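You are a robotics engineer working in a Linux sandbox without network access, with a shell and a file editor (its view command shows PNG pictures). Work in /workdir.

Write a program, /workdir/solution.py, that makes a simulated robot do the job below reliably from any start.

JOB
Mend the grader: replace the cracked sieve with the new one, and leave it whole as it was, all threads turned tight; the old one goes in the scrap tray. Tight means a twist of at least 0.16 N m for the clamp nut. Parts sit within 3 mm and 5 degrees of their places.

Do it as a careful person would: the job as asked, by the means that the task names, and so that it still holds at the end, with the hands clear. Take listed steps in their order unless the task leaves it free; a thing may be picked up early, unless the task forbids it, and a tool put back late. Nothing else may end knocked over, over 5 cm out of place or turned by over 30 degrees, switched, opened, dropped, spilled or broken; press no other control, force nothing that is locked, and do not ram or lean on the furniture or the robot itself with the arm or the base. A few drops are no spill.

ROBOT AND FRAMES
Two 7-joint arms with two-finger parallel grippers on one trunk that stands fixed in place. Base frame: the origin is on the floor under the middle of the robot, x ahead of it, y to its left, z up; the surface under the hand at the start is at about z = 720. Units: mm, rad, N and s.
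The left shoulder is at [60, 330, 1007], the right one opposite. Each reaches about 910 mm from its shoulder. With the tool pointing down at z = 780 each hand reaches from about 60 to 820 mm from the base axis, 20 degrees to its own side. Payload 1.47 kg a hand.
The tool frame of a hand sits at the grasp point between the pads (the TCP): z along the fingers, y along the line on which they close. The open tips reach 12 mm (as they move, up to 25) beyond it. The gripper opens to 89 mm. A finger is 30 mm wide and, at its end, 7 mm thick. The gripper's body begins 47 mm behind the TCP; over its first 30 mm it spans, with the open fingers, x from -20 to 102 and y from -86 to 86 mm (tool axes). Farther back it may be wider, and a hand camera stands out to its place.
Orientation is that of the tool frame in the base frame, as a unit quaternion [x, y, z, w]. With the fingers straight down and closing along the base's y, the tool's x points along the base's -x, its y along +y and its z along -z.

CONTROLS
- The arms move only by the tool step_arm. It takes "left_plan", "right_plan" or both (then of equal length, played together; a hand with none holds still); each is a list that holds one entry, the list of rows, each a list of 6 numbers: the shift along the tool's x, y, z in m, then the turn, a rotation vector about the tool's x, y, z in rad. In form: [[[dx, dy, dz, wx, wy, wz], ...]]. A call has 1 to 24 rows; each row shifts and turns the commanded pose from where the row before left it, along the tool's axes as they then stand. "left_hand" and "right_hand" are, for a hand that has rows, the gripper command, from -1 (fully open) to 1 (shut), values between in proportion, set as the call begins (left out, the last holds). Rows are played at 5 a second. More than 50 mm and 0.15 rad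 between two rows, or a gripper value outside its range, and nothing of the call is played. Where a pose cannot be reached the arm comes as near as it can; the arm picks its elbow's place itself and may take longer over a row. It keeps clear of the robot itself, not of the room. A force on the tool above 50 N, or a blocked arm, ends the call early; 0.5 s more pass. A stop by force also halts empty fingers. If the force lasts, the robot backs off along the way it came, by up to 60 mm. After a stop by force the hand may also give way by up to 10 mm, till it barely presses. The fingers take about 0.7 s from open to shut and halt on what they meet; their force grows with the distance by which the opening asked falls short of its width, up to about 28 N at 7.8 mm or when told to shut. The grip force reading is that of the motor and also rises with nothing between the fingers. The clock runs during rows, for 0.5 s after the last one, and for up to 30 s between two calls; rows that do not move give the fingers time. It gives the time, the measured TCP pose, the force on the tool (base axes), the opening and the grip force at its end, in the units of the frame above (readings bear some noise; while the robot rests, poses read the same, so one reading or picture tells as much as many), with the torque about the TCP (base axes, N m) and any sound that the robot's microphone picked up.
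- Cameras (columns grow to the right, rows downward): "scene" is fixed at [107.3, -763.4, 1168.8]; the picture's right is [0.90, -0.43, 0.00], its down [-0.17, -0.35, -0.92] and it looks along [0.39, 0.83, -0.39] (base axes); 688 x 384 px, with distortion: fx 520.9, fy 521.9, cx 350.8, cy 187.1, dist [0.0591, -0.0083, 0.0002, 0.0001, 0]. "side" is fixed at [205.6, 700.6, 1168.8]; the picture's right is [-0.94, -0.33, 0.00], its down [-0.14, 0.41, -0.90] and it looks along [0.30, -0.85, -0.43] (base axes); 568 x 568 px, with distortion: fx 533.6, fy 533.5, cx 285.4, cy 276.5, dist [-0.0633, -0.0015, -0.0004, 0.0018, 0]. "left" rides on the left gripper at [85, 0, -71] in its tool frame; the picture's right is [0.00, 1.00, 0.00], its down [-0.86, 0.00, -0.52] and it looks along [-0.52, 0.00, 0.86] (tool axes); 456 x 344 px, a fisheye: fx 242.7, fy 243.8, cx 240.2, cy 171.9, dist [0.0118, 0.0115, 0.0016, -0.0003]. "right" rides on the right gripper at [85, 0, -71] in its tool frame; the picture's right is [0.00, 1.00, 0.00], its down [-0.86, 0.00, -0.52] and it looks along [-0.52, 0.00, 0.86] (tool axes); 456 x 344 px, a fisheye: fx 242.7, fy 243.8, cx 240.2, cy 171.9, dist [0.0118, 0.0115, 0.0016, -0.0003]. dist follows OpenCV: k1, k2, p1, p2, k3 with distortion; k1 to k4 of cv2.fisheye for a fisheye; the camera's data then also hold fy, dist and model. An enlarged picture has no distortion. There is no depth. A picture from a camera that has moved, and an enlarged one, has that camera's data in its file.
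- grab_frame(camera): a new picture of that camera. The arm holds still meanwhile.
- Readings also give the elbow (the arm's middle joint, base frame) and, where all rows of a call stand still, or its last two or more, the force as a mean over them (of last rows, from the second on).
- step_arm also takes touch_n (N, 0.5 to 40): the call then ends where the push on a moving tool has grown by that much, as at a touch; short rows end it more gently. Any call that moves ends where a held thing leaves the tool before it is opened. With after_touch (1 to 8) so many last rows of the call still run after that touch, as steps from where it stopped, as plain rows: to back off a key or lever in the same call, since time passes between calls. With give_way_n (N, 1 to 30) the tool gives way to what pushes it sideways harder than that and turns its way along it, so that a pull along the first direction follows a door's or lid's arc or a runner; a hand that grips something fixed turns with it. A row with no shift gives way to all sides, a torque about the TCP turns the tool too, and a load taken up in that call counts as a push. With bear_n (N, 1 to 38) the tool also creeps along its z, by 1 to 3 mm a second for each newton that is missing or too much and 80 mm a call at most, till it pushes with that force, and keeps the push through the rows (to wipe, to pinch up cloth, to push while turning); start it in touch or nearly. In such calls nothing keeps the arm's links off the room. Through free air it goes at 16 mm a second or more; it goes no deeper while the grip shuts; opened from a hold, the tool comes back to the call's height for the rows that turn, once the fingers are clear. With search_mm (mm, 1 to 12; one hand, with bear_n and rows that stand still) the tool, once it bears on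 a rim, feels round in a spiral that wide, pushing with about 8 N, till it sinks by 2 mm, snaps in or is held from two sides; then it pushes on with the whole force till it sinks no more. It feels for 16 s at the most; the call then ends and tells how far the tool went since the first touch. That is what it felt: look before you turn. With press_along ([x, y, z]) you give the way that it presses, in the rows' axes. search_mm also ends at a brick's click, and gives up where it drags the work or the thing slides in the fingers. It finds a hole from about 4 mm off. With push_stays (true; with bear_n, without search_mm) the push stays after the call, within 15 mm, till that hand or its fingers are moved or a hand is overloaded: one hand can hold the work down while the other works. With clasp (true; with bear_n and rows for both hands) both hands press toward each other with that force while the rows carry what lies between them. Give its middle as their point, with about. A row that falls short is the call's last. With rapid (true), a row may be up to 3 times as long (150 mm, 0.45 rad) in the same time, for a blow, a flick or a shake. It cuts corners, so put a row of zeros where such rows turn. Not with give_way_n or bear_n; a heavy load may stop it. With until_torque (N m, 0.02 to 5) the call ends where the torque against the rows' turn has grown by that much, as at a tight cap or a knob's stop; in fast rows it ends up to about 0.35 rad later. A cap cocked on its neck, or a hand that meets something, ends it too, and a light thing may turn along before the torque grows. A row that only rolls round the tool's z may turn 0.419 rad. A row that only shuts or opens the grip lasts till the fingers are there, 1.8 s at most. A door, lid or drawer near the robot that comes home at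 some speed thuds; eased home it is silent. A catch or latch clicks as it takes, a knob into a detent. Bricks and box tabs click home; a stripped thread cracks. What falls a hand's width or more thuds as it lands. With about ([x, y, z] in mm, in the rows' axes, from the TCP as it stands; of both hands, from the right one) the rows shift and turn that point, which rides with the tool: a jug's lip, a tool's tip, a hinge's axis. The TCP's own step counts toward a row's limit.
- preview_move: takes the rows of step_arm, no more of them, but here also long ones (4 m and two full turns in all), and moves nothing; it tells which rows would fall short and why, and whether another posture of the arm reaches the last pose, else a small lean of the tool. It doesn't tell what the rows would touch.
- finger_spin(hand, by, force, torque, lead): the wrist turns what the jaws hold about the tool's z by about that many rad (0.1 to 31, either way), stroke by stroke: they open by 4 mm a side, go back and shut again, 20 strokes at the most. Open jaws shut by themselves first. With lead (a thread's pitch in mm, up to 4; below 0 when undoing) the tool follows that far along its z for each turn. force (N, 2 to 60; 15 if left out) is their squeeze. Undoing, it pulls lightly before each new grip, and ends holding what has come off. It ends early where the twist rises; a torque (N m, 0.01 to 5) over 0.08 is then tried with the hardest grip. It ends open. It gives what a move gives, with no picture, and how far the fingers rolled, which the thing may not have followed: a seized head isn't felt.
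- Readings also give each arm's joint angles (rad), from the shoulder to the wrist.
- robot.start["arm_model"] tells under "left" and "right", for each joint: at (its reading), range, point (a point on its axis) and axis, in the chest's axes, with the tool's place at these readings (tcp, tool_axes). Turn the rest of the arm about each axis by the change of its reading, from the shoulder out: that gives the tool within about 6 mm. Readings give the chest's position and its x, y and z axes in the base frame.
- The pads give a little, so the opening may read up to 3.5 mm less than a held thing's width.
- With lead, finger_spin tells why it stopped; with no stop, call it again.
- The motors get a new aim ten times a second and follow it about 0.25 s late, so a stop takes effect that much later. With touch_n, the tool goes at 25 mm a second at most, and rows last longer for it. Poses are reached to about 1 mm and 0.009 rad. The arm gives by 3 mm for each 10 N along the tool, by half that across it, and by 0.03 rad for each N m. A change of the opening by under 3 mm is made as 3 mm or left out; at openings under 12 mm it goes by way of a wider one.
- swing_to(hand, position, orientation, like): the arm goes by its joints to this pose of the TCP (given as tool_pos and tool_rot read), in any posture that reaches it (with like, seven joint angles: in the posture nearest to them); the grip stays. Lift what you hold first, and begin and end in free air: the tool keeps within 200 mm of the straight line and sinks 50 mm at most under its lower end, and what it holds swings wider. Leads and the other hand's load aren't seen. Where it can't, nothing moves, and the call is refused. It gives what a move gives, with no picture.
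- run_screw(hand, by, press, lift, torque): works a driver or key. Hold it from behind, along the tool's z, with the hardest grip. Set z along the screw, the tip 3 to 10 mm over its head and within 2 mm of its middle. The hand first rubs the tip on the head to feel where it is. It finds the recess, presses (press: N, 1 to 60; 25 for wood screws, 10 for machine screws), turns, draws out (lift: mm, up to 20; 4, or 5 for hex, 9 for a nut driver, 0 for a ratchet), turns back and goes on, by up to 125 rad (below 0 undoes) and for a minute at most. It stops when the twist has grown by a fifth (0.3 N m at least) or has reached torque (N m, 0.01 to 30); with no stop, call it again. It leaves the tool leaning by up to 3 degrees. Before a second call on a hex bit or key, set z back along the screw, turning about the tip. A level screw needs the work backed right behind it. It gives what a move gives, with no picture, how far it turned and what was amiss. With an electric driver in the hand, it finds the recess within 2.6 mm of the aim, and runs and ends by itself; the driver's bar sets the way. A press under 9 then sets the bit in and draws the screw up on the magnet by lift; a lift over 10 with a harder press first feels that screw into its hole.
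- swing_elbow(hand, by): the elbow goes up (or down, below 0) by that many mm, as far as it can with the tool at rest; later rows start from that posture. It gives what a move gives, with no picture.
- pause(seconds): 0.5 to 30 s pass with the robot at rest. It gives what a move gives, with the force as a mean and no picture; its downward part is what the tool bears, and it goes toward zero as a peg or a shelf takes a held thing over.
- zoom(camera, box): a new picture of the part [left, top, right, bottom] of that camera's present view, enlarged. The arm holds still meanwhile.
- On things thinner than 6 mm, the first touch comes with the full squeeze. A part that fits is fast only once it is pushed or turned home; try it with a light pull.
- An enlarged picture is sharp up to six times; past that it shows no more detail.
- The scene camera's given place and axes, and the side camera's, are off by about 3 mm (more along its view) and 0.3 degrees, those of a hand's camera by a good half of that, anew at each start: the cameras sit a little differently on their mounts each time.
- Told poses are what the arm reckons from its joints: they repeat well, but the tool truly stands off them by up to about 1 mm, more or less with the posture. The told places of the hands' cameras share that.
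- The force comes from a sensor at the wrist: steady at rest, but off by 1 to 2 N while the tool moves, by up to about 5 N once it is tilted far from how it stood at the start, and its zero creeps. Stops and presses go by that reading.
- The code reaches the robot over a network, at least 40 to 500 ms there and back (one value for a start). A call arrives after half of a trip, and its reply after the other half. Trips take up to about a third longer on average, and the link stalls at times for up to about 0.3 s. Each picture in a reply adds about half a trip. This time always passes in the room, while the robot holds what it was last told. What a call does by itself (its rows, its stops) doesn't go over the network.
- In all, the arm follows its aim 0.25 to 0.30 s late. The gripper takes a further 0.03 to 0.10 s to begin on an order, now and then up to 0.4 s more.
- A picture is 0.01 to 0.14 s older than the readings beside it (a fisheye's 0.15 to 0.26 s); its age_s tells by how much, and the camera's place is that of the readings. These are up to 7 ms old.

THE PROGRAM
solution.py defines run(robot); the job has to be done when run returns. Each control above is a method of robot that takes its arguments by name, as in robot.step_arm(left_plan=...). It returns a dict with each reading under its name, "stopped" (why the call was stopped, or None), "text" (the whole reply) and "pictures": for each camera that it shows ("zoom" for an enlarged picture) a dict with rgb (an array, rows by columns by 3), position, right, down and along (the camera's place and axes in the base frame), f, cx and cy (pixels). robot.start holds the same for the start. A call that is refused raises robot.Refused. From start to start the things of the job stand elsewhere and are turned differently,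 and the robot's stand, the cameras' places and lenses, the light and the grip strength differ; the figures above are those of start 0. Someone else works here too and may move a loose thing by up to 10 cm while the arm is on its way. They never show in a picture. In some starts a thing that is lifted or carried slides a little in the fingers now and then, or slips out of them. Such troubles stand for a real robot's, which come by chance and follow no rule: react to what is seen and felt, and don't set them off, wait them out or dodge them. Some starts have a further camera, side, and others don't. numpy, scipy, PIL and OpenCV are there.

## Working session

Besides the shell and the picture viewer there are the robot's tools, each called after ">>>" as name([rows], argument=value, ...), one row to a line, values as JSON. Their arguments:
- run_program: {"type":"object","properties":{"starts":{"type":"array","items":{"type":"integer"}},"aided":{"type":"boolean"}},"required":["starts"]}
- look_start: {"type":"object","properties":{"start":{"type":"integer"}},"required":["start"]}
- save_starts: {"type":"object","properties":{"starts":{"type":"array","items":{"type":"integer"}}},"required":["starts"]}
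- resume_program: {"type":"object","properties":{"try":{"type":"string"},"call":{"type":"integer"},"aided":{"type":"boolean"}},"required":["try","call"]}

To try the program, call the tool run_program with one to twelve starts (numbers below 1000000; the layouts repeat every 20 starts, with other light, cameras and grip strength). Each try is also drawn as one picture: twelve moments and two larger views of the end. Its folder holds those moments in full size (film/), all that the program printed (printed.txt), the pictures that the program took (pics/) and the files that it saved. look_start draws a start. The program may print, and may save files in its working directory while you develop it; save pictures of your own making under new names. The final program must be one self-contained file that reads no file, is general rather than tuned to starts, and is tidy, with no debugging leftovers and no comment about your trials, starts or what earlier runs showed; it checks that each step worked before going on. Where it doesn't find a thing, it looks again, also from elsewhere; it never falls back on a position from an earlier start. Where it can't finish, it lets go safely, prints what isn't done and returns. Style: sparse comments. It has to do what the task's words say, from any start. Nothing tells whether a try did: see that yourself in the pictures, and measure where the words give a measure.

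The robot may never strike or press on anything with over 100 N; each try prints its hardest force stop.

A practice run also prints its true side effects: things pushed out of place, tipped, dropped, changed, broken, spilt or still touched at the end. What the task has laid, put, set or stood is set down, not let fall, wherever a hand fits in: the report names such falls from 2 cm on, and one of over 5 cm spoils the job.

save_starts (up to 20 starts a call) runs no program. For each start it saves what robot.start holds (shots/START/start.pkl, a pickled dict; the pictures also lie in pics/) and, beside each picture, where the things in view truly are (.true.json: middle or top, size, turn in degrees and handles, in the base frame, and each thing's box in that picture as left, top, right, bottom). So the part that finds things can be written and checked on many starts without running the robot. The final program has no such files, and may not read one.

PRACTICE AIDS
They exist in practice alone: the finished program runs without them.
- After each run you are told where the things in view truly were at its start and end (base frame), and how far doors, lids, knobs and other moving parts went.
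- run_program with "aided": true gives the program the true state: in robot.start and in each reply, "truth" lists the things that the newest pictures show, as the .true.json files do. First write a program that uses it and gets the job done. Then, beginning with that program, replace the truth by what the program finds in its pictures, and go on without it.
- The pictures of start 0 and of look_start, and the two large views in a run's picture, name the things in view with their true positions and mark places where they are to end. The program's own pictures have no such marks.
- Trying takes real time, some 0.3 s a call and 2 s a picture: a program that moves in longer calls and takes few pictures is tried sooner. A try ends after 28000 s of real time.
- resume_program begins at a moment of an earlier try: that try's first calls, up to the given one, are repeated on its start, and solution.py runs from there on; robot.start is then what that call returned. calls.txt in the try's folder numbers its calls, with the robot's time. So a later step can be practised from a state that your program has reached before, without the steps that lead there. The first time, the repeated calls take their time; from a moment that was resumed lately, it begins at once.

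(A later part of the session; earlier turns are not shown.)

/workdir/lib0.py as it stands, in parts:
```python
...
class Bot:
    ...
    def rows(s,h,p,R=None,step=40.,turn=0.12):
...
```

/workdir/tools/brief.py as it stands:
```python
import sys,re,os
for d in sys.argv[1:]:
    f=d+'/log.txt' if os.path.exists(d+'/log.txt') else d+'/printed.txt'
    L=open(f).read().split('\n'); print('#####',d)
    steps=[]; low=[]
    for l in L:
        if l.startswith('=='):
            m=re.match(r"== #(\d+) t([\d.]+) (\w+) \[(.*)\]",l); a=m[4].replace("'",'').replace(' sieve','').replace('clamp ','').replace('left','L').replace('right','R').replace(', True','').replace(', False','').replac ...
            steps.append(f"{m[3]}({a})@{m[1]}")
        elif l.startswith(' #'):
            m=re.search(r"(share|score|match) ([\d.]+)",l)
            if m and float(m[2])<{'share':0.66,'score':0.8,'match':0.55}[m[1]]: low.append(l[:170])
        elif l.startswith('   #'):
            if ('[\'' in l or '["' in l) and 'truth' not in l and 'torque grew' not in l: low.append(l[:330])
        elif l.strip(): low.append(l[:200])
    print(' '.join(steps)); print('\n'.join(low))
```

```bash
cd /workdir; python tools/brief.py runs/018_start5; ls runs/018_start5; ls runs/018_start5/pics | wc -l; grep -n "" runs/018_start5/printed.txt | sed -n '/mount.*red/,/mount.*lid/p' | cut -c1-260 | head -120
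```

```text
##### runs/018_start5
find(scrap tray)@6 find(new)@6 calibrate(R)@6 take(R.nut)@18 unscrew(R)@26 park(R.nut)@81 take(R.lid)@89 park(R.lid)@99 take(R.red)@107 park(R.red)@117 hand_over(cracked)@126 take(R.cracked)@126 park(R.cracked)@138 take(L.cracked)@146 scrap(L.cracked)@157 take(R.new)@168 mount(R.new)@179 seat(R.new)@185 take(R.red)@190 mount(R.red)@200 seat(R.red)@205 take(R.red)@210 mount(R.red)@220 seat(R.red)@229 take(R.lid)@234 mount(R.lid)@244 seat(R.lid)@249 take(R.nut)@254 mount(R.nut)@264 screw_on(R)@269 inspect()@328
 #84 fit NUT [470.33 91.33 765.90 | -0.2 0.0 21.6] -> [468.99 91.36 768.46 | -0.3 -0.1 1.2] share 0.46
turned 0.5345214310552864
turned 0.025456292475768638
The grader is mended.
calls.txt
film
film.png
pics
printed.txt
solution.py
90
286:== #200 t366.4 mount ['right', 'red sieve']
287:   #201 t369.1 r 10r {} p[479.7, -30.9, 920.7] F[0.3, -0.6, -0.6] T-0.01 o19.2 j-2.396  
288:   #202 t371.6 r 9r {} p[609.8, -99.1, 916.0] F[0.3, -0.6, -0.6] T0.0 o19.2 j-2.524  
289:   #203 truth [('new', 607, -100, 788, -91, 0), ('red', 609, -99, 883, -90, 1), ('lid', 478, -170, 720, -66, 0), ('clamp nut', 469, 92, 720, -94, 0), ('cracked', 619, 164, 724, -75, 0), ('base', 607, -100, 720, -90, 0), ('scrap tray', 616, 163, 720, -95, 0
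290: #203 best_fit RED [608.81 -99.33 884.96 | 0.1 -0.1 -17.8] -> [609.34 -98.73 885.58 | 0.2 -0.1 -17.8] share 0.97
291: #203 hole_yaw -17.8 match 0.86
292: #203 fit BASE [608.71 -99.83 721.40 | 0.0 0.0 0.0] -> [608.38 -99.87 721.40 | 0.0 -0.0 0.0] share 0.99
293:   #204 t373.6 r 5r {} p[608.8, -100.1, 906.3] F[0.3, -0.5, -0.8] T-0.01 o19.2 j-2.527  
294:   #205 t377.3 r 15r {'touch_n': 3} p[609.1, -99.8, 889.9] F[0.1, -0.5, -0.5] T0.0 o19.2 j-2.534  
295:== #205 t377.3 seat ['right', 'red sieve']
296:   #206 t379.6 r 8r {'touch_n': 4} p[608.7, -100.2, 851.7] F[0.4, -0.3, -0.9] T0.0 o18.8 j-2.553  
297:   #207 t382.5 r 11r {'touch_n': 3} p[609.1, -99.9, 841.3] F[0.4, -0.5, -0.2] T-0.01 o18.8 j-2.571 STOP 
298:   #208 t383.6 r 1r {'right_hand': 0.09909909909909909} p[609.1, -99.9, 841.3] F[0.4, -0.4, 0.2] T0.0 o40.0 j-2.571  
299:   #209 t385.5 r 6r {} p[609.2, -100.0, 911.9] F[0.2, -0.2, -0.3] T-0.01 o40.0 j-2.517  
300:   #210 truth [('new', 607, -100, 788, -91, 0), ('red', 608, -100, 809, -94, 0), ('lid', 478, -170, 720, -66, 0), ('clamp nut', 469, 92, 720, -94, 0), ('cracked', 619, 164, 724, -75, 0), ('base', 607, -100, 720, -90, 0), ('scrap tray', 616, 163, 720, -95, 
301: #210 fit BASE [608.38 -99.87 721.40 | 0.0 0.0 0.0] -> [608.46 -99.72 721.40 | 0.0 -0.0 -0.0] share 0.97
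302: #210 best_fit RED [608.46 -99.72 810.40 | 0.0 0.0 -18.0] -> [608.51 -99.60 810.03 | -0.1 -0.4 -18.0] share 0.93
303: #210 hole_yaw -22.0 match 0.78
304:== #210 t385.5 take ['right', 'red sieve', True]
305:   #211 t387.1 r 3r {} p[608.0, -99.8, 909.6] F[0.4, -0.4, 0.1] T0.0 o40.0 j-2.499  
306:   #212 t388.2 r 1r {'right_hand': -0.08108108108108114} p[608.0, -99.8, 909.6] F[0.4, -0.2, 0.0] T0.0 o48.0 j-2.499  
307:   #213 truth [('new', 607, -100, 788, -91, 0), ('red', 608, -100, 809, -94, 0), ('lid', 478, -170, 720, -66, 0), ('clamp nut', 469, 92, 720, -94, 0), ('cracked', 619, 164, 724, -75, 0), ('base', 607, -100, 720, -90, 0), ('scrap tray', 616, 163, 720, -95, 
308: #213 fit BASE [608.46 -99.72 721.40 | 0.0 0.0 0.0] -> [608.25 -99.85 721.40 | 0.0 -0.0 0.0] share 0.96
309: #213 best_fit RED [608.25 -99.85 810.40 | -0.1 -0.4 -22.0] -> [608.33 -99.71 810.37 | -0.0 -0.5 -22.0] share 0.92
310: #213 hole_yaw -23.0 match 0.78
311:   #214 t389.8 r 3r {} p[608.1, -99.8, 909.6] F[0.3, -0.3, -0.2] T0.0 o48.0 j-2.499  
312:   #215 t393.1 r 13r {'touch_n': 4} p[608.4, -99.8, 848.3] F[0.3, -0.5, 0.0] T0.0 o48.0 j-2.539  
313:   #216 t395.0 r 6r {'touch_n': 3} p[608.3, -99.4, 841.2] F[0.2, -0.5, -0.2] T-0.01 o48.0 j-2.543  
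314:   #217 truth [('new', 607, -100, 788, -91, 0), ('red', 608, -100, 809, -94, 0), ('lid', 478, -170, 720, -66, 0), ('clamp nut', 469, 92, 720, -94, 0), ('cracked', 619, 164, 724, -75, 0), ('base', 607, -100, 720, -90, 0), ('scrap tray', 616, 163, 720, -95, 
315: #217 fit BASE [608.25 -99.85 721.40 | 0.0 0.0 0.0] -> [608.17 -99.57 721.40 | 0.0 -0.0 -0.0] share 0.95
316: #217 best_fit RED [608.17 -99.57 810.40 | -0.0 -0.5 -23.0] -> [608.32 -99.44 810.51 | 0.0 -0.6 -23.0] share 0.94
317: #217 hole_yaw -22.0 match 0.77
318:   #218 t396.5 r 1r {'right_hand': 1.0} p[608.3, -99.3, 841.5] F[-0.7, -0.6, 0.1] T0.0 o18.8 j-2.543  
319:   #219 t398.2 r 5r {'touch_n': 5} p[608.5, -99.6, 847.9] F[0.0, 0.1, -1.0] T0.0 o18.8 j-2.538  
320:   #220 t401.6 r 13r {'touch_n': 6} p[608.1, -100.2, 910.8] F[0.3, -0.6, -0.6] T0.0 o18.8 j-2.505  
321:== #220 t401.6 mount ['right', 'red sieve']
322:   #221 t403.2 r 5r {} p[608.6, -99.5, 915.8] F[0.4, -0.3, -0.7] T0.0 o18.8 j-2.559  
323:   #222 truth [('new', 607, -100, 788, -91, 0), ('red', 608, -100, 883, -90, 1), ('lid', 478, -170, 720, -66, 0), ('clamp nut', 469, 92, 720, -94, 0), ('cracked', 619, 164, 724, -75, 0), ('base', 607, -100, 720, -90, 0), ('scrap tray', 616, 163, 720, -95, 
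324: #222 best_fit RED [608.42 -99.72 884.81 | -0.1 -0.2 -18.2] -> [608.20 -99.55 884.81 | -0.4 -0.1 -18.2] share 0.94
325: #222 hole_yaw -18.2 match 0.85
326: #222 fit BASE [608.17 -99.57 721.40 | 0.0 0.0 0.0] -> [608.54 -99.69 721.40 | 0.0 -0.0 -0.0] share 1.00
327:   #223 t405.2 r 5r {} p[609.3, -99.7, 906.5] F[0.3, -0.4, -0.9] T0.0 o18.8 j-2.567  
328:   #224 t407.3 r 15r {'touch_n': 3} p[609.1, -99.7, 901.1] F[-0.3, -0.5, -0.2] T0.0 o18.8 j-2.569 STOP 
329:   #225 t409.0 r 5r {} p[609.2, -99.5, 914.9] F[0.3, -0.4, -0.9] T0.0 o18.8 j-2.56  
330:   #226 t410.3 r 3r {} p[609.2, -99.7, 916.4] F[0.0, -0.6, -0.6] T0.0 o18.8 j-2.569  
331:   #227 truth [('new', 607, -100, 788, -91, 0), ('red', 609, -100, 883, -90, 1), ('lid', 478, -170, 720, -66, 0), ('clamp nut', 469, 92, 720, -94, 0), ('cracked', 619, 164, 724, -75, 0), ('base', 607, -100, 720, -90, 0), ('scrap tray', 616, 163, 720, -95, 
332: #227 best_fit RED [608.61 -99.46 885.41 | 0.2 0.3 -17.6] -> [608.60 -99.61 885.53 | 0.3 0.2 -17.6] share 0.94
333: #227 hole_yaw -17.6 match 0.85
334: #227 fit BASE [608.54 -99.69 721.40 | 0.0 0.0 0.0] -> [608.17 -99.90 721.40 | -0.0 -0.0 -0.0] share 1.00
335:   #228 t412.3 r 5r {} p[608.9, -99.9, 906.7] F[0.3, -0.5, -1.0] T0.0 o18.8 j-2.569  
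336:   #229 t416.0 r 15r {'touch_n': 3} p[608.5, -99.5, 890.2] F[0.0, -0.6, -0.8] T0.0 o18.8 j-2.576  
337:== #229 t416.0 seat ['right', 'red sieve']
338:   #230 t418.3 r 8r {'touch_n': 4} p[608.1, -100.2, 852.2] F[0.1, -0.6, -0.8] T0.0 o18.8 j-2.592  
339:   #231 t421.3 r 11r {'touch_n': 3} p[608.1, -100.1, 841.6] F[-0.2, -0.6, 0.2] T0.0 o18.8 j-2.609 STOP 
340:   #232 t422.4 r 1r {'right_hand': 0.09909909909909909} p[608.1, -100.1, 841.6] F[0.1, -0.7, -0.1] T0.0 o40.0 j-2.609  
341:   #233 t424.3 r 6r {} p[607.6, -100.4, 911.5] F[-0.1, -0.6, -0.3] T-0.01 o40.0 j-2.559  
342:   #234 truth [('new', 607, -100, 788, -91, 0), ('red', 608, -101, 809, -90, 0), ('lid', 478, -170, 720, -66, 0), ('clamp nut', 469, 92, 720, -94, 0), ('cracked', 619, 164, 724, -75, 0), ('base', 607, -100, 720, -90, 0), ('scrap tray', 616, 163, 720, -95, 
343: #234 fit BASE [608.17 -99.90 721.40 | 0.0 0.0 0.0] -> [608.39 -99.89 721.40 | 0.0 -0.0 -0.0] share 0.93
344: #234 best_fit RED [608.39 -99.89 810.40 | 0.0 0.0 -17.7] -> [608.27 -100.09 810.39 | -0.2 -0.4 -17.7] share 0.91
345: #234 hole_yaw -18.7 match 0.79
346:== #234 t424.3 take ['right', 'lid', True]
347:   #235 t425.9 r 3r {} p[608.1, -100.0, 922.1] F[-0.1, -0.6, -0.4] T-0.01 o40.0 j-2.552  
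348:   #236 t428.1 r 8r {} p[478.5, -168.1, 921.7] F[0.3, -0.4, -0.1] T0.0 o40.0 j-2.67  
349:   #237 t430.2 r 7r {} p[478.2, -169.0, 787.4] F[0.1, -0.2, -0.1] T0.0 o40.0 j-2.948  
350:   #238 t431.3 r 1r {'right_hand': -0.3063063063063063} p[478.2, -169.0, 787.5] F[0.0, -0.4, -0.1] T0.0 o58.0 j-2.948  
351:   #239 truth [('new', 607, -100, 788, -91, 0), ('red', 608, -101, 809, -90, 0), ('lid', 478, -170, 720, -66, 0), ('clamp nut', 469, 92, 720, -94, 0), ('cracked', 619, 164, 724, -75, 0), ('base', 607, -100, 720, -90, 0), ('scrap tray', 616, 163, 720, -95, 
352: #239 seek LID span 14 -> [481.11 -169.28 721.40 | 0.0 0.0 0.0] score 0.99
353: #239 best_fit LID [481.11 -169.28 721.40 | 0.0 0.0 23.7] -> [479.37 -169.70 721.33 | 0.0 -0.1 23.7] share 1.00
354:   #240 t432.9 r 3r {} p[479.0, -169.5, 787.3] F[0.1, -0.4, -0.5] T0.0 o58.0 j-2.95  
355:   #241 t434.6 r 5r {'touch_n': 4} p[479.3, -169.6, 765.0] F[0.2, -0.7, -0.5] T0.0 o58.0 j-2.978  
356:   #242 t436.4 r 6r {'touch_n': 3} p[479.4, -169.3, 758.2] F[0.0, -0.5, -0.3] T0.0 o58.0 j-2.962  
357:   #243 truth [('new', 607, -100, 788, -91, 0), ('red', 608, -101, 809, -90, 0), ('lid', 478, -170, 720, -66, 0), ('clamp nut', 469, 92, 720, -94, 0), ('cracked', 619, 164, 724, -75, 0), ('base', 607, -100, 720, -90, 0), ('scrap tray', 616, 163, 720, -95, 
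358: #243 seek LID span 14 -> [481.37 -167.70 721.33 | 0.0 0.0 0.0] score 0.97
359: #243 best_fit LID [481.37 -167.70 721.33 | 0.0 -0.1 23.7] -> [478.85 -169.55 721.53 | 0.0 -0.2 23.7] share 1.00
360:   #244 t438.0 r 1r {'right_hand': 1.0} p[479.4, -169.3, 758.4] F[-0.2, -0.7, 0.8] T0.02 o29.6 j-2.962  
361:== #244 t438.0 mount ['right', 'lid']
449:   #314 t586.1 r 17r {'until_torque': 0.1} p[607.4, -99.4, 886.5] F[-1.8, -0.6, 0.0] T-0.08 o39.2 j0.326 STOP ['stopped in row 11 (right hand): the torque grew by the amount asked; the commanded pose is now the measured one']
450:   #315 t587.2 r 1r {'right_hand': -0.21621621621621623} p[607.4, -99.4, 886.5] F[0.0, -0.3, -0.6] T0.0 o54.0 j0.326  
451:   #316 t588.5 r 3r {} p[607.2, -99.9, 886.2] F[-0.1, -0.3, -0.7] T-0.01 o54.0 j-0.543  
452:   #317 t589.8 r 3r {} p[608.2, -99.9, 886.2] F[-0.1, -0.3, -0.6] T-0.01 o54.0 j-0.534  
453:   #318 t591.6 r 1r {'right_hand': 1.0} p[608.0, -99.6, 886.3] F[-3.1, -0.3, 0.5] T-0.08 o39.2 j-0.534  
454:   #319 t592.7 r 2r {} p[608.0, -99.6, 886.3] F[-5.5, -0.8, 5.3] T-0.05 o39.2 j-0.534  
455:   #320 t597.3 r 23r {'until_torque': 0.3} p[608.0, -99.5, 886.2] F[-0.3, -0.6, -0.5] T-0.1 o39.2 j-0.044 STOP ['stopped in row 12 (right hand): the torque grew by the amount asked; the commanded pose is now the measured one']
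456:turned 0.5345214310552864
457:   #321 t598.4 r 1r {'right_hand': -0.21621621621621623} p[608.0, -99.5, 886.3] F[-0.1, -0.3, -0.5] T-0.01 o54.0 j-0.052  
458:   #322 t599.4 r 2r {} p[607.9, -99.1, 886.2] F[0.0, -0.3, -0.7] T0.0 o54.0 j-0.56  
459:   #323 t600.7 r 3r {} p[608.1, -99.4, 886.4] F[-0.1, -0.1, -0.6] T-0.01 o54.0 j-0.557  
460:   #324 t601.8 r 1r {'right_hand': 1.0} p[608.7, -99.0, 886.8] F[1.4, 0.5, -0.1] T0.09 o38.8 j-0.557  
461:   #325 t602.9 r 2r {} p[608.6, -99.0, 886.8] F[-0.8, 0.4, 5.2] T-0.07 o38.8 j-0.559  
462:   #326 t604.0 r 23r {'until_torque': 0.3} p[608.6, -99.1, 886.8] F[0.3, 0.4, -0.1] T-0.15 o38.8 j-0.522 STOP ['stopped in row 3 (right hand): the torque grew by the amount asked; the commanded pose is now the measured one']
463:turned 0.025456292475768638
464:   #327 t605.3 r 1r {'right_hand': -0.3513513513513513} p[608.6, -99.1, 886.8] F[-0.1, -0.4, -0.7] T0.0 o60.0 j-0.532  
465:   #328 t607.0 r 5r {} p[608.5, -99.4, 921.3] F[0.2, -0.3, -0.6] T0.0 o60.0 j-0.504  
466:== #328 t607.0 inspect []
467:   #329 t610.5 r 14r {} p[330.8, -430.0, 1000.8] F[-0.1, -0.4, -0.5] T-0.01 o60.0 j-1.478  
468:The grader is mended.
```

```bash
cd /workdir; grep -n "NUT" runs/018_start*/printed.txt runs/017*/printed.txt | grep -v seek | cut -c1-200; ls runs/018_start5/pics | head -40 | tr '\n' ' '; sed -n 75,95p runs/018_start5/calls.txt | cut -c1-200; cat tools/mont.py
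```

```text
runs/018_start0/printed.txt:51: #31 fit NUT [506.39 -100.77 858.64 | 0.0 0.0 0.0] -> [506.77 -100.69 858.36 | 0.0 0.0 0.3] share 0.96
runs/018_start0/printed.txt:58: #35 fit NUT [506.37 -100.74 858.64 | 0.0 0.0 0.0] -> [507.13 -100.85 858.51 | -0.0 0.0 0.5] share 0.86
runs/018_start0/printed.txt:120: #94 fit NUT [378.96 -152.30 765.14 | -0.0 -0.4 19.7] -> [379.57 -152.66 765.13 | 0.1 0.2 32.0] share 1.00
runs/018_start0/printed.txt:121: #94 fit NUT [378.96 -152.30 765.14 | -0.0 -0.4 -0.4] -> [377.32 -154.49 766.75 | 0.1 -0.4 -9.3] share 0.31
runs/018_start0/printed.txt:122: #94 fit NUT [378.96 -152.30 765.14 | -0.0 -0.4 39.7] -> [379.59 -152.67 765.11 | 0.0 0.1 31.9] share 1.00
runs/018_start0/printed.txt:335: #230 fit NUT [380.52 -149.86 720.14 | 0.0 0.0 25.8] -> [379.71 -152.04 719.91 | -0.0 0.0 32.0] share 0.76
runs/018_start0/printed.txt:342: #234 fit NUT [381.71 -150.04 719.91 | 0.0 0.0 25.8] -> [380.60 -152.23 719.79 | 0.0 0.0 32.2] share 0.77
runs/018_start0/printed.txt:348: #238 fit NUT [507.13 -101.46 883.39 | -0.1 -0.1 13.0] -> [506.88 -101.92 883.40 | -0.2 0.1 13.2] share 0.97
runs/018_start0/printed.txt:349: #238 fit NUT [507.13 -101.46 883.39 | -0.1 -0.1 -7.1] -> [506.58 -101.73 883.69 | -0.1 0.4 12.8] share 0.94
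runs/018_start0/printed.txt:350: #238 fit NUT [507.13 -101.46 883.39 | -0.1 -0.1 33.0] -> [506.84 -101.91 883.43 | -0.3 0.1 13.3] share 0.97
runs/018_start19/printed.txt:50: #30 fit NUT [506.55 -48.47 858.71 | 0.0 0.0 0.0] -> [506.81 -48.97 858.44 | 0.0 0.0 0.0] share 0.95
runs/018_start19/printed.txt:57: #34 fit NUT [506.70 -49.14 858.71 | 0.0 0.0 0.0] -> [507.28 -49.71 858.47 | -0.0 0.0 0.1] share 0.94
runs/018_start19/printed.txt:119: #93 fit NUT [521.71 -336.07 765.10 | -0.1 -0.1 -28.4] -> [521.91 -336.65 765.04 | 0.5 0.2 -13.0] share 0.99
runs/018_start19/printed.txt:120: #93 fit NUT [521.71 -336.07 765.10 | -0.1 -0.1 -48.5] -> [521.92 -336.70 765.01 | 0.3 0.1 -72.9] share 0.99
runs/018_start19/printed.txt:121: #93 fit NUT [521.71 -336.07 765.10 | -0.1 -0.1 -8.4] -> [521.95 -336.69 765.00 | 0.5 0.1 -13.1] share 0.99
runs/018_start19/printed.txt:335: #230 fit NUT [523.99 -333.68 720.21 | 0.0 0.0 51.6] -> [522.31 -335.41 720.09 | 0.0 0.0 47.2] share 0.84
runs/018_start19/printed.txt:342: #234 fit NUT [522.31 -335.41 720.09 | 0.0 0.0 51.6] -> [522.38 -335.65 720.03 | -0.0 -0.0 46.8] share 0.70
runs/018_start19/printed.txt:348: #238 fit NUT [506.64 -47.50 884.23 | 0.2 -0.1 75.1] -> [506.76 -48.06 884.07 | 0.1 0.1 75.6] share 0.99
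runs/018_start19/printed.txt:349: #238 fit NUT [506.64 -47.50 884.23 | 0.2 -0.1 55.1] -> [506.67 -48.03 884.16 | 0.1 0.2 75.4] share 1.00
runs/018_start19/printed.txt:350: #238 fit NUT [506.64 -47.50 884.23 | 0.2 -0.1 95.2] -> [506.69 -48.02 884.15 | 0.1 0.2 75.7] share 0.99
runs/018_start3/printed.txt:49: #29 fit NUT [506.37 99.76 858.51 | 0.0 0.0 0.0] -> [506.70 99.91 858.33 | -0.0 0.0 -0.5] share 0.98
runs/018_start3/printed.txt:56: #33 fit NUT [506.49 99.60 858.51 | 0.0 0.0 0.0] -> [507.19 99.98 858.46 | -0.0 -0.0 -0.7] share 0.91
runs/018_start3/printed.txt:118: #92 fit NUT [382.62 37.82 764.81 | 0.0 -0.0 -17.1] -> [383.06 37.89 764.77 | -0.0 0.5 -8.8] share 0.92
runs/018_start3/printed.txt:119: #92 fit NUT [382.62 37.82 764.81 | 0.0 -0.0 -37.1] -> [383.64 39.14 765.57 | -0.0 0.1 -26.0] share 0.27
runs/018_start3/printed.txt:120: #92 fit NUT [382.62 37.82 764.81 | 0.0 -0.0 3.0] -> [383.09 37.88 764.71 | -0.1 0.6 -8.8] share 0.92
runs/018_start3/printed.txt:342: #233 fit NUT [383.96 38.11 720.01 | 0.0 0.0 51.6] -> [383.72 37.88 719.89 | -0.0 0.0 51.2] share 0.74
runs/018_start3/printed.txt:349: #237 fit NUT [383.72 37.88 719.89 | 0.0 0.0 51.6] -> [383.84 37.75 719.88 | 0.0 -0.0 51.2] share 0.71
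runs/018_start3/printed.txt:355: #241 fit NUT [506.48 99.64 883.58 | 0.2 0.2 66.2] -> [506.46 99.24 883.84 | -0.0 0.5 66.6] share 0.99
runs/018_start3/printed.txt:356: #241 fit NUT [506.48 99.64 883.58 | 0.2 0.2 46.1] -> [506.41 99.21 883.90 | -0.2 0.5 66.5] share 0.99
runs/018_start3/printed.txt:357: #241 fit NUT [506.48 99.64 883.58 | 0.2 0.2 86.3] -> [506.41 99.20 883.89 | -0.1 0.5 66.6] share 0.99
runs/018_start5/printed.txt:36: #21 fit NUT [608.41 -100.15 859.90 | 0.0 0.0 0.0] -> [608.21 -100.26 859.68 | 0.0 0.0 -0.0] share 0.95
runs/018_start5/printed.txt:43: #25 fit NUT [608.18 -99.70 859.90 | 0.0 0.0 0.0] -> [608.19 -100.01 859.80 | -0.0 -0.0 0.0] share 0.92
runs/018_start5/printed.txt:105: #84 fit NUT [470.33 91.33 765.90 | -0.2 0.0 41.7] -> [470.54 90.65 766.58 | -0.1 0.3 56.3] share 1.00
runs/018_start5/printed.txt:106: #84 fit NUT [470.33 91.33 765.90 | -0.2 0.0 21.6] -> [468.99 91.36 768.46 | -0.3 -0.1 1.2] share 0.46
runs/018_start5/printed.txt:107: #84 fit NUT [470.33 91.33 765.90 | -0.2 0.0 61.7] -> [470.48 90.63 766.64 | -0.1 0.4 56.3] share 0.99
runs/018_start5/printed.txt:385: #259 fit NUT [470.49 94.05 721.40 | 0.0 0.0 0.0] -> [470.33 92.65 721.28 | 0.0 0.0 -3.6] share 0.83
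runs/018_start5/printed.txt:392: #263 fit NUT [470.33 94.65 721.28 | 0.0 0.0 0.0] -> [470.64 92.72 721.32 | -0.0 -0.0 -3.7] share 0.77
runs/018_start5/printed.txt:398: #267 fit NUT [608.69 -100.19 885.12 | -0.0 0.1 -27.3] -> [608.91 -100.58 885.06 | 0.3 0.3 -27.3] share 1.00
runs/018_start5/printed.txt:399: #267 fit NUT [608.69 -100.19 885.12 | -0.0 0.1 -47.4] -> [608.90 -100.58 885.08 | 0.3 0.3 -27.4] share 1.00
runs/018_start5/printed.txt:400: #267 fit NUT [608.69 -100.19 885.12 | -0.0 0.1 -7.3] -> [608.95 -100.57 885.05 | 0.3 0.3 -27.4] share 1.00
runs/017_start1/printed.txt:56: #36 fit NUT [607.14 50.35 857.72 | 0.0 0.0 0.0] -> [607.04 50.32 857.39 | 0.0 0.0 0.2] share 0.95
runs/017_start1/printed.txt:63: #40 fit NUT [606.97 50.52 857.72 | 0.0 0.0 0.0] -> [607.08 50.65 857.39 | 0.0 0.0 -0.1] share 0.88
runs/017_start1/printed.txt:132: #105 fit NUT [608.60 -194.85 763.30 | 0.0 -0.0 -3.6] -> [609.49 -195.28 757.38 | 0.4 0.4 -14.1] share 0.99
runs/017_start1/printed.txt:347: #243 fit NUT [608.80 -192.08 718.72 | 0.0 0.0 51.6] -> [607.88 -193.77 718.66 | -0.0 -0.0 46.4] share 0.83
runs/017_start1/printed.txt:354: #247 fit NUT [607.88 -193.77 718.66 | 0.0 0.0 51.6] -> [608.49 -194.40 718.63 | -0.0 -0.0 46.1] share 0.65
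runs/017_start1/printed.txt:360: #251 fit NUT [608.47 49.72 882.43 | 0.1 -0.1 66.5] -> [608.85 50.87 882.16 | 0.2 0.2 66.1] share 0.97
000_left.json 000_left.png 000_right.json 000_right.png 000_scene.json 000_scene.png 000_side.json 000_side.png 004_left.json 004_left.png 008_right.json 008_right.png 012_zoom.json 012_zoom.png 015_zoom.json 015_zoom.png 017_zoom.json 017_zoom.png 027_zoom.json 027_zoom.png 032_zoom.json 032_zoom.png 107_zoom.json 107_zoom.png 117_zoom.json 117_zoom.png 121_zoom.json 121_zoom.png 128_zoom.json 128_zoom.png 138_zoom.json 138_zoom.png 142_zoom.json 142_zoom.png 150_zoom.json 150_zoom.png 160_zoom.json 160_zoom.png 166_zoom.json 166_zoom.png 75 147.7 s step_arm
76 148.6 s step_arm
77 149.9 s step_arm
78 151.2 s step_arm
79 153.4 s step_arm
80 155.1 s step_arm
81 156.6 s step_arm
82 159.7 s step_arm
83 162.2 s step_arm
84 162.3 s zoom
85 163.8 s step_arm
86 166.0 s step_arm
87 168.7 s step_arm
88 170.0 s step_arm
89 171.7 s step_arm
90 173.9 s step_arm
91 176.6 s step_arm
92 176.8 s zoom
93 178.2 s step_arm
94 180.5 s step_arm
95 182.4 s step_arm
import sys, cv2, numpy as np
def mont(files,out,cols,scale=1,labels=None):
    ims=[cv2.imread(f) if isinstance(f,str) else f for f in files]
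    if scale!=1: ims=[cv2.resize(i,None,fx=scale,fy=scale,interpolation=cv2.INTER_AREA if scale<1 else cv2.INTER_CUBIC) for i in ims]
    h=max(i.shape[0] for i in ims); w=max(i.shape[1] for i in ims)
    rows=(len(ims)+cols-1)//cols
    M=np.zeros((rows*h,cols*w,3),np.uint8)
    for k,i in enumerate(ims):
        r,c=divmod(k,cols); M[r*h:r*h+i.shape[0],c*w:c*w+i.shape[1]]=i
        lab=labels[k] if labels else (files[k] if isinstance(files[k],str) else str(k))
        cv2.putText(M,lab[-30:],(c*w+3,r*h+14),0,0.45,(0,0,255),1)
    cv2.imwrite(out,M)
if __name__=='__main__':
    mont(sys.argv[4:],sys.argv[1],int(sys.argv[2]),float(sys.argv[3]))
```

```bash
cd /workdir; cp solution.py tools/dev_018.py; cat > solution.py <<'EOF'
import numpy as np, os, json
def run(robot):
    def s(rows, **k):
        r = robot.step_arm(right_plan=[rows], **k)
        print(k, rows[0], len(rows), 'z', r['right_tool_pos'][2], 'F', r['right_wrist_force'], 'T', r['right_wrist_torque'], 'j7', r['right_joint angles'][6], r['stopped'])
        return r
    Z=[0]*6
    s([Z], right_hand=-0.2)
    s([Z]*3)
    s([Z], right_hand=1)
    s([[0,0,0.005,0,0,0],Z,Z])
    for k in range(12):
        s([[0,0,0,0,0,-0.02],Z,Z])
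    for k in range(6):
        s([[0,0,0,0,0,-0.1],Z,Z])
    for k in range(12):
        s([[0,0,0,0,0,0.1],Z,Z])
    s([Z], right_hand=-0.2)
    print(os.getcwd(), os.listdir('.'))
    with open('a.txt','w') as f: f.write('hi')
    with open('a.json','w') as f: f.write('[1]')
    with open('big.json','w') as f: f.write('['+'1,'*400000+'1]')
    np.save('a.npy', np.zeros(3))
    with open('a.pkl','wb') as f: f.write(b'xx')
EOF
```

```text
(no output)
```

>>> resume_program(try="018_start5", call=326, aided=true)

```text
start 5: the program ran to its end; ended at 650 s after 35 calls; force stops 0; side effects: none; picture: runs/019_start5/film.png
truly, at the start (base frame, mm): green sieve middle [607.0, -100.0, 759.0], turned -90.0 degrees; blue sieve middle [607.0, -100.0, 780.0], turned -90.0 degrees; new sieve middle [586.0, -285.0, 733.0], turned -95.0 degrees; red sieve middle [607.0, -100.0, 822.0], turned -90.0 degrees; grader lid middle [607.0, -100.0, 844.0], turned -90.0 degrees; clamp nut middle [607.0, -100.0, 869.0], turned -90.0 degrees; cracked sieve middle [607.0, -100.0, 801.0], turned -90.0 degrees; scrap tray top [616.0, 163.0, 724.0], turned -95.0 degrees; red plug middle [494.0, -446.0, 726.0], turned 0.0 degrees
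truly, at the end (base frame, mm): green sieve middle [607.0, -100.0, 759.0], turned -90.0 degrees; blue sieve middle [608.0, -100.0, 780.0], turned -90.0 degrees; new sieve middle [608.0, -100.0, 801.0], turned -92.0 degrees; red sieve middle [608.0, -100.0, 822.0], turned -90.0 degrees; grader lid middle [608.0, -100.0, 844.0], turned -90.0 degrees; clamp nut middle [607.0, -100.0, 868.0], turned -1.0 degrees; cracked sieve middle [619.0, 164.0, 737.0], turned -75.0 degrees; scrap tray top [616.0, 163.0, 724.0], turned -95.0 degrees; grader base middle [607.0, -100.0, 795.0], turned -90.0 degrees; scrap tray middle [616.0, 163.0, 737.0], turned -95.0 degrees; leaflet middle [898.0, -1.0, 853.0], turned -94.0 degrees; thumb nut middle [547.0, 410.0, 728.0], turned -90.0 degrees; thumb nut middle [547.0, 330.0, 728.0], turned -90.0 degrees; red plug middle [494.0, -446.0, 726.0], turned 0.0 degrees; blue plug middle [588.0, -474.0, 726.0], turned 0.0 degrees; spindle middle [697.0, 325.0, 765.0], turned -90.0 degrees
T [0.12, 0.03, 0.02] j7 -0.614 None
{} [0, 0, 0, 0, 0, -0.02] 3 z 886.4 F [-5.9, -1.0, 8.3] T [-0.18, -0.03, 0.0] j7 -0.637 None
{} [0, 0, 0, 0, 0, -0.02] 3 z 886.4 F [-2.8, -1.9, 7.3] T [0.3, 0.47, -0.01] j7 -0.653 None
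{} [0, 0, 0, 0, 0, -0.02] 3 z 886.2 F [-1.8, -1.2, 4.6] T [-0.02, -0.11, -0.18] j7 -0.675 None
{} [0, 0, 0, 0, 0, -0.02] 3 z 886.1 F [-3.5, -0.8, 5.1] T [-0.2, -0.27, 0.0] j7 -0.691 None
{} [0, 0, 0, 0, 0, -0.02] 3 z 886.0 F [-3.5, -0.7, 5.4] T [-0.21, -0.25, 0.04] j7 -0.707 None
{} [0, 0, 0, 0, 0, -0.02] 3 z 885.9 F [-2.6, -0.7, 4.7] T [-0.2, -0.24, 0.01] j7 -0.731 None
{} [0, 0, 0, 0, 0, -0.02] 3 z 885.9 F [-4.4, -0.5, 6.5] T [-0.14, -0.21, 0.02] j7 -0.744 None
{} [0, 0, 0, 0, 0, -0.1] 3 z 885.8 F [-1.1, -1.1, 4.8] T [-0.14, 0.02, -0.09] j7 -0.833 None
{} [0, 0, 0, 0, 0, -0.1] 3 z 885.8 F [-4.3, -2.0, 7.8] T [0.22, 0.31, 0.0] j7 -0.935 None
{} [0, 0, 0, 0, 0, -0.1] 3 z 885.8 F [-4.3, -0.7, 5.5] T [-0.16, -0.27, 0.04] j7 -1.026 None
{} [0, 0, 0, 0, 0, -0.1] 3 z 885.8 F [-1.4, -0.7, 4.6] T [-0.15, 0.1, -0.03] j7 -1.119 None
{} [0, 0, 0, 0, 0, -0.1] 3 z 885.8 F [-7.3, -2.1, 7.7] T [0.06, 0.07, -0.06] j7 -1.211 None
{} [0, 0, 0, 0, 0, -0.1] 3 z 885.8 F [-5.7, -1.1, 6.5] T [-0.05, 0.08, -0.04] j7 -1.299 None
{} [0, 0, 0, 0, 0, 0.1] 3 z 885.8 F [-5.8, -1.3, 6.3] T [0.02, 0.0, 0.06] j7 -1.211 None
{} [0, 0, 0, 0, 0, 0.1] 3 z 885.8 F [-5.7, -1.4, 7.1] T [0.02, 0.1, 0.01] j7 -1.127 None
{} [0, 0, 0, 0, 0, 0.1] 3 z 885.7 F [-4.8, -1.7, 6.2] T [-0.07, -0.03, 0.05] j7 -1.033 None
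{} [0, 0, 0, 0, 0, 0.1] 3 z 885.7 F [-5.2, -2.1, 6.7] T [-0.05, -0.12, 0.1] j7 -0.939 None
{} [0, 0, 0, 0, 0, 0.1] 3 z 885.7 F [-3.7, -1.6, 6.2] T [-0.14, -0.15, 0.14] j7 -0.848 None
{} [0, 0, 0, 0, 0, 0.1] 3 z 885.6 F [-1.7, -1.3, 5.6] T [0.11, 0.32, -0.03] j7 -0.749 None
{} [0, 0, 0, 0, 0, 0.1] 3 z 885.6 F [-3.0, -0.7, 5.1] T [-0.27, -0.25, 0.06] j7 -0.658 None
{} [0, 0, 0, 0, 0, 0.1] 3 z 885.5 F [-2.2, -1.9, 5.7] T [0.22, 0.15, 0.03] j7 -0.578 None
{} [0, 0, 0, 0, 0, 0.1] 3 z 885.4 F [-4.0, -1.4, 6.8] T [0.13, 0.21, 0.36] j7 -0.487 None
{} [0, 0, 0, 0, 0, 0.1] 3 z 885.3 F [-2.6, -1.6, 5.4] T [-0.22, 0.04, 0.3] j7 -0.391 None
{} [0, 0, 0, 0, 0, 0.1] 3 z 885.3 F [-2.1, -1.6, 5.7] T [-0.2, 0.05, 0.52] j7 -0.305 None
{} [0, 0, 0, 0, 0, 0.1] 3 z 885.3 F [-2.7, -1.9, 5.7] T [0.02, 0.15, 0.54] j7 -0.213 None
{'right_hand': -0.2} [0, 0, 0, 0, 0, 0] 1 z 885.3 F [-0.2, -0.4, -0.5] T [0.06, -0.03, 0.0] j7 -0.211 None
/workdir/runs/019_start5 ['.link', 'solution.py', 'printed.txt']
```

```bash
cd /workdir; ls -la runs/019_start5; head -12 runs/019_start5/printed.txt | cut -c1-200; ls -la runs/018_start5; tail -c 300 runs/018_start5/printed.txt | od -c | tail -5
```

```text
total 2168
drwxr-xr-x  3 agent agent    4096 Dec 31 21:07 .
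drwxr-xr-x 23 agent agent    4096 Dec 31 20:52 ..
-rw-r--r--  1 agent agent       3 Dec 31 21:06 a.json
-rw-r--r--  1 agent agent     152 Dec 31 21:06 a.npy
-rw-r--r--  1 agent agent       2 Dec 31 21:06 a.pkl
-rw-r--r--  1 agent agent       2 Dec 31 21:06 a.txt
-rw-r--r--  1 agent agent  800003 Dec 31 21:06 big.json
-rw-r--r--  1 agent agent    7273 Jan  1  1970 calls.txt
drwxr-xr-x  2 agent agent    4096 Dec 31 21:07 film
-rw-r--r--  1 agent agent 1370302 Jan  1  1970 film.png
-rw-r--r--  1 agent agent    3314 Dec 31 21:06 printed.txt
-rw-r--r--  1 agent agent     903 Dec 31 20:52 solution.py
{'right_hand': -0.2} [0, 0, 0, 0, 0, 0] 1 z 886.8 F [-0.1, -0.5, -0.4] T [0.07, 0.0, 0.0] j7 -0.532 None
{} [0, 0, 0, 0, 0, 0] 3 z 886.8 F [0.0, -0.3, -0.7] T [0.04, 0.02, 0.0] j7 -0.532 None
{'right_hand': 1} [0, 0, 0, 0, 0, 0] 1 z 886.9 F [0.4, 0.3, -0.5] T [-0.39, -0.27, 0.04] j7 -0.532 None
{} [0, 0, 0.005, 0, 0, 0] 3 z 886.8 F [-3.7, -2.0, 8.1] T [0.27, 0.37, -0.1] j7 -0.532 None
{} [0, 0, 0, 0, 0, -0.02] 3 z 886.8 F [-3.8, -2.0, 7.9] T [0.33, 0.36, -0.18] j7 -0.546 None
{} [0, 0, 0, 0, 0, -0.02] 3 z 886.7 F [-3.5, -2.2, 7.8] T [0.31, 0.38, -0.19] j7 -0.559 None
{} [0, 0, 0, 0, 0, -0.02] 3 z 886.7 F [-3.6, -2.2, 7.7] T [0.24, 0.37, -0.2] j7 -0.581 None
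{} [0, 0, 0, 0, 0, -0.02] 3 z 886.6 F [-4.5, -2.2, 8.1] T [0.27, 0.4, -0.06] j7 -0.602 None
{} [0, 0, 0, 0, 0, -0.02] 3 z 886.5 F [-6.1, -1.5, 8.2] T [0.12, 0.03, 0.02] j7 -0.614 None
{} [0, 0, 0, 0, 0, -0.02] 3 z 886.4 F [-5.9, -1.0, 8.3] T [-0.18, -0.03, 0.0] j7 -0.637 None
{} [0, 0, 0, 0, 0, -0.02] 3 z 886.4 F [-2.8, -1.9, 7.3] T [0.3, 0.47, -0.01] j7 -0.653 None
{} [0, 0, 0, 0, 0, -0.02] 3 z 886.2 F [-1.8, -1.2, 4.6] T [-0.02, -0.11, -0.18] j7 -0.675 None
total 1452
drwxr-xr-x  4 agent agent    4096 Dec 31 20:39 .
drwxr-xr-x 23 agent agent    4096 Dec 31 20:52 ..
-rw-r--r--  1 agent agent    6601 Jan  1  1970 calls.txt
drwxr-xr-x  2 agent agent    4096 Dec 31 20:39 film
-rw-r--r--  1 agent agent 1347597 Jan  1  1970 film.png
drwxr-xr-x  2 agent agent    4096 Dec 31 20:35 pics
-rw-r--r--  1 agent agent   49096 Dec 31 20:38 printed.txt
-rw-r--r--  1 agent agent   55993 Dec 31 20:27 solution.py
0000360   1   ,       -   0   .   4   ,       -   0   .   5   ]       T
0000400   -   0   .   0   1       o   6   0   .   0       j   -   1   .
0000420   4   7   8          \n   T   h   e       g   r   a   d   e   r
0000440       i   s       m   e   n   d   e   d   .  \n
0000454
```

```bash
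cd /workdir; cat > solution.py <<'EOF'
import numpy as np, os, json
def run(robot):
    def s(rows, **k):
        return robot.step_arm(right_plan=[rows], **k)
    Z=[0]*6
    def truth():
        r = robot.grab_frame(camera='scene')
        return [(t['name'][:5], t.get('yaw'), t['centre'][2]) for t in r['truth'] if t['name'] in ('clamp nut','grader base','grader lid') and 'centre' in t]
    def attempt(total, stride, thr, back=True):
        s([Z], right_hand=1)
        r0 = s([[0,0,0.005,0,0,0],Z,Z])
        n = int(round(abs(total)/stride))
        k = {'until_torque':thr} if thr else {}
        r = s([[0,0,0,0,0,total/n]]*n, **k)
        dj = r['right_joint angles'][6]-r0['right_joint angles'][6]
        r1 = s([Z], right_hand=-0.2)
        s([[0,0,(r1['right_tool_pos'][2]-886.8)/1000 if r['stopped'] else -0.005,0,0,0],Z])
        print(total, thr, 'T0', r0['right_wrist_torque'][2], 'F0', r0['right_wrist_force'][2], 'T1', r['right_wrist_torque'][2], 'dj %.3f'%dj, bool(r['stopped']), r1['right_tool_pos'][2], truth())
    s([Z], right_hand=-0.2)
    print(truth())
    for thr in (0.1,0.15,0.2,0.25,0.3):
        attempt(-0.15,0.025,thr)
    attempt(-1.0,0.1,None)
    for thr in (0.06,0.1,0.15,0.2,0.25,0.3,0.35,0.4,0.45,0.5):
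        attempt(1.1,0.05,thr)
    for thr in (0.2,0.3,0.4,0.5):
        attempt(-0.15,0.025,thr)
EOF
```

```text
(no output)
```

>>> resume_program(try="018_start5", call=326, aided=true)

```text
start 5: the program ran to its end; ended at 745 s after 122 calls; force stops 0; side effects: none; picture: runs/020_start5/film.png
truly, at the start (base frame, mm): green sieve middle [607.0, -100.0, 759.0], turned -90.0 degrees; blue sieve middle [607.0, -100.0, 780.0], turned -90.0 degrees; new sieve middle [586.0, -285.0, 733.0], turned -95.0 degrees; red sieve middle [607.0, -100.0, 822.0], turned -90.0 degrees; grader lid middle [607.0, -100.0, 844.0], turned -90.0 degrees; clamp nut middle [607.0, -100.0, 869.0], turned -90.0 degrees; cracked sieve middle [607.0, -100.0, 801.0], turned -90.0 degrees; scrap tray top [616.0, 163.0, 724.0], turned -95.0 degrees; red plug middle [494.0, -446.0, 726.0], turned 0.0 degrees
truly, at the end (base frame, mm): green sieve middle [608.0, -100.0, 759.0], turned -90.0 degrees; blue sieve middle [608.0, -100.0, 780.0], turned -90.0 degrees; new sieve middle [608.0, -100.0, 801.0], turned -92.0 degrees; red sieve middle [608.0, -100.0, 822.0], turned -90.0 degrees; grader lid middle [608.0, -100.0, 844.0], turned -91.0 degrees; clamp nut middle [608.0, -100.0, 868.0], turned 6.0 degrees; cracked sieve middle [619.0, 164.0, 737.0], turned -75.0 degrees; scrap tray top [616.0, 163.0, 724.0], turned -95.0 degrees; grader base middle [608.0, -100.0, 795.0], turned -90.0 degrees; scrap tray middle [616.0, 163.0, 737.0], turned -95.0 degrees; leaflet middle [898.0, -1.0, 853.0], turned -94.0 degrees; thumb nut middle [547.0, 410.0, 728.0], turned -90.0 degrees; thumb nut middle [547.0, 330.0, 728.0], turned -90.0 degrees; red plug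 middle [494.0, -446.0, 726.0], turned 0.0 degrees; blue plug middle [588.0, -474.0, 726.0], turned 0.0 degrees; spindle middle [697.0, 325.0, 765.0], turned -90.0 degrees
, 844.0), ('clamp', 18.0, 868.0), ('grade', -90.0, 795.0)]
-0.15 0.15 T0 -0.06 F0 8.8 T1 0.28 dj -0.016 True 886.7 [('grade', -90.0, 844.0), ('clamp', 19.0, 868.0), ('grade', -90.0, 795.0)]
-0.15 0.2 T0 -0.09 F0 8.0 T1 0.19 dj -0.011 True 886.7 [('grade', -91.0, 844.0), ('clamp', 20.0, 868.0), ('grade', -90.0, 795.0)]
-0.15 0.25 T0 0.24 F0 7.2 T1 0.11 dj -0.028 True 886.7 [('grade', -91.0, 844.0), ('clamp', 21.0, 868.0), ('grade', -90.0, 795.0)]
-0.15 0.3 T0 0.09 F0 6.4 T1 -0.13 dj -0.133 False 886.7 [('grade', -91.0, 844.0), ('clamp', 29.0, 868.0), ('grade', -90.0, 795.0)]
-1.0 None T0 0.16 F0 7.4 T1 -0.05 dj -0.912 False 886.7 [('grade', -91.0, 844.0), ('clamp', 86.0, 868.0), ('grade', -90.0, 795.0)]
1.1 0.06 T0 0.0 F0 8.2 T1 -0.05 dj 0.433 True 886.9 [('grade', -91.0, 844.0), ('clamp', 60.0, 868.0), ('grade', -90.0, 795.0)]
1.1 0.1 T0 0.02 F0 8.9 T1 -0.02 dj 0.250 True 886.8 [('grade', -91.0, 844.0), ('clamp', 45.0, 868.0), ('grade', -90.0, 795.0)]
1.1 0.15 T0 -0.08 F0 7.0 T1 -0.03 dj 0.087 True 886.8 [('grade', -91.0, 844.0), ('clamp', 40.0, 868.0), ('grade', -90.0, 795.0)]
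1.1 0.2 T0 0.08 F0 8.8 T1 -0.16 dj 0.171 True 886.8 [('grade', -91.0, 844.0), ('clamp', 29.0, 868.0), ('grade', -90.0, 795.0)]
1.1 0.25 T0 0.03 F0 9.1 T1 -0.21 dj 0.122 True 886.7 [('grade', -91.0, 844.0), ('clamp', 22.0, 868.0), ('grade', -90.0, 795.0)]
1.1 0.3 T0 0.16 F0 7.6 T1 -0.04 dj 0.067 True 886.7 [('grade', -91.0, 844.0), ('clamp', 18.0, 868.0), ('grade', -90.0, 795.0)]
1.1 0.35 T0 0.18 F0 7.2 T1 -0.24 dj 0.061 True 886.6 [('grade', -91.0, 844.0), ('clamp', 15.0, 868.0), ('grade', -90.0, 795.0)]
1.1 0.4 T0 -0.07 F0 8.7 T1 -0.34 dj 0.073 True 886.6 [('grade', -91.0, 844.0), ('clamp', 11.0, 868.0), ('grade', -90.0, 795.0)]
1.1 0.45 T0 0.13 F0 6.9 T1 -0.26 dj 0.056 True 886.6 [('grade', -91.0, 844.0), ('clamp', 8.0, 868.0), ('grade', -90.0, 795.0)]
1.1 0.5 T0 -0.14 F0 8.1 T1 -0.25 dj 0.160 True 886.3 [('grade', -91.0, 844.0), ('clamp', 0.0, 868.0), ('grade', -90.0, 795.0)]
-0.15 0.2 T0 0.07 F0 7.8 T1 0.41 dj -0.019 True 886.3 [('grade', -91.0, 844.0), ('clamp', 1.0, 868.0), ('grade', -90.0, 795.0)]
-0.15 0.3 T0 0.14 F0 7.6 T1 0.33 dj -0.007 True 886.4 [('grade', -91.0, 844.0), ('clamp', 1.0, 868.0), ('grade', -90.0, 795.0)]
-0.15 0.4 T0 0.13 F0 7.9 T1 0.47 dj -0.019 True 886.2 [('grade', -91.0, 844.0), ('clamp', 1.0, 868.0), ('grade', -90.0, 795.0)]
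-0.15 0.5 T0 0.2 F0 4.8 T1 -0.46 dj -0.122 False 886.1 [('grade', -91.0, 844.0), ('clamp', 6.0, 868.0), ('grade', -90.0, 795.0)]
```

```bash
cd /workdir; cat runs/020_start5/printed.txt
```

```text
[('grade', -90.0, 844.0), ('clamp', 18.0, 868.0), ('grade', -90.0, 795.0)]
-0.15 0.1 T0 -0.04 F0 8.5 T1 0.2 dj -0.011 True 886.8 [('grade', -90.0, 844.0), ('clamp', 18.0, 868.0), ('grade', -90.0, 795.0)]
-0.15 0.15 T0 -0.06 F0 8.8 T1 0.28 dj -0.016 True 886.7 [('grade', -90.0, 844.0), ('clamp', 19.0, 868.0), ('grade', -90.0, 795.0)]
-0.15 0.2 T0 -0.09 F0 8.0 T1 0.19 dj -0.011 True 886.7 [('grade', -91.0, 844.0), ('clamp', 20.0, 868.0), ('grade', -90.0, 795.0)]
-0.15 0.25 T0 0.24 F0 7.2 T1 0.11 dj -0.028 True 886.7 [('grade', -91.0, 844.0), ('clamp', 21.0, 868.0), ('grade', -90.0, 795.0)]
-0.15 0.3 T0 0.09 F0 6.4 T1 -0.13 dj -0.133 False 886.7 [('grade', -91.0, 844.0), ('clamp', 29.0, 868.0), ('grade', -90.0, 795.0)]
-1.0 None T0 0.16 F0 7.4 T1 -0.05 dj -0.912 False 886.7 [('grade', -91.0, 844.0), ('clamp', 86.0, 868.0), ('grade', -90.0, 795.0)]
1.1 0.06 T0 0.0 F0 8.2 T1 -0.05 dj 0.433 True 886.9 [('grade', -91.0, 844.0), ('clamp', 60.0, 868.0), ('grade', -90.0, 795.0)]
1.1 0.1 T0 0.02 F0 8.9 T1 -0.02 dj 0.250 True 886.8 [('grade', -91.0, 844.0), ('clamp', 45.0, 868.0), ('grade', -90.0, 795.0)]
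1.1 0.15 T0 -0.08 F0 7.0 T1 -0.03 dj 0.087 True 886.8 [('grade', -91.0, 844.0), ('clamp', 40.0, 868.0), ('grade', -90.0, 795.0)]
1.1 0.2 T0 0.08 F0 8.8 T1 -0.16 dj 0.171 True 886.8 [('grade', -91.0, 844.0), ('clamp', 29.0, 868.0), ('grade', -90.0, 795.0)]
1.1 0.25 T0 0.03 F0 9.1 T1 -0.21 dj 0.122 True 886.7 [('grade', -91.0, 844.0), ('clamp', 22.0, 868.0), ('grade', -90.0, 795.0)]
1.1 0.3 T0 0.16 F0 7.6 T1 -0.04 dj 0.067 True 886.7 [('grade', -91.0, 844.0), ('clamp', 18.0, 868.0), ('grade', -90.0, 795.0)]
1.1 0.35 T0 0.18 F0 7.2 T1 -0.24 dj 0.061 True 886.6 [('grade', -91.0, 844.0), ('clamp', 15.0, 868.0), ('grade', -90.0, 795.0)]
1.1 0.4 T0 -0.07 F0 8.7 T1 -0.34 dj 0.073 True 886.6 [('grade', -91.0, 844.0), ('clamp', 11.0, 868.0), ('grade', -90.0, 795.0)]
1.1 0.45 T0 0.13 F0 6.9 T1 -0.26 dj 0.056 True 886.6 [('grade', -91.0, 844.0), ('clamp', 8.0, 868.0), ('grade', -90.0, 795.0)]
1.1 0.5 T0 -0.14 F0 8.1 T1 -0.25 dj 0.160 True 886.3 [('grade', -91.0, 844.0), ('clamp', 0.0, 868.0), ('grade', -90.0, 795.0)]
-0.15 0.2 T0 0.07 F0 7.8 T1 0.41 dj -0.019 True 886.3 [('grade', -91.0, 844.0), ('clamp', 1.0, 868.0), ('grade', -90.0, 795.0)]
-0.15 0.3 T0 0.14 F0 7.6 T1 0.33 dj -0.007 True 886.4 [('grade', -91.0, 844.0), ('clamp', 1.0, 868.0), ('grade', -90.0, 795.0)]
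-0.15 0.4 T0 0.13 F0 7.9 T1 0.47 dj -0.019 True 886.2 [('grade', -91.0, 844.0), ('clamp', 1.0, 868.0), ('grade', -90.0, 795.0)]
-0.15 0.5 T0 0.2 F0 4.8 T1 -0.46 dj -0.122 False 886.1 [('grade', -91.0, 844.0), ('clamp', 6.0, 868.0), ('grade', -90.0, 795.0)]
```

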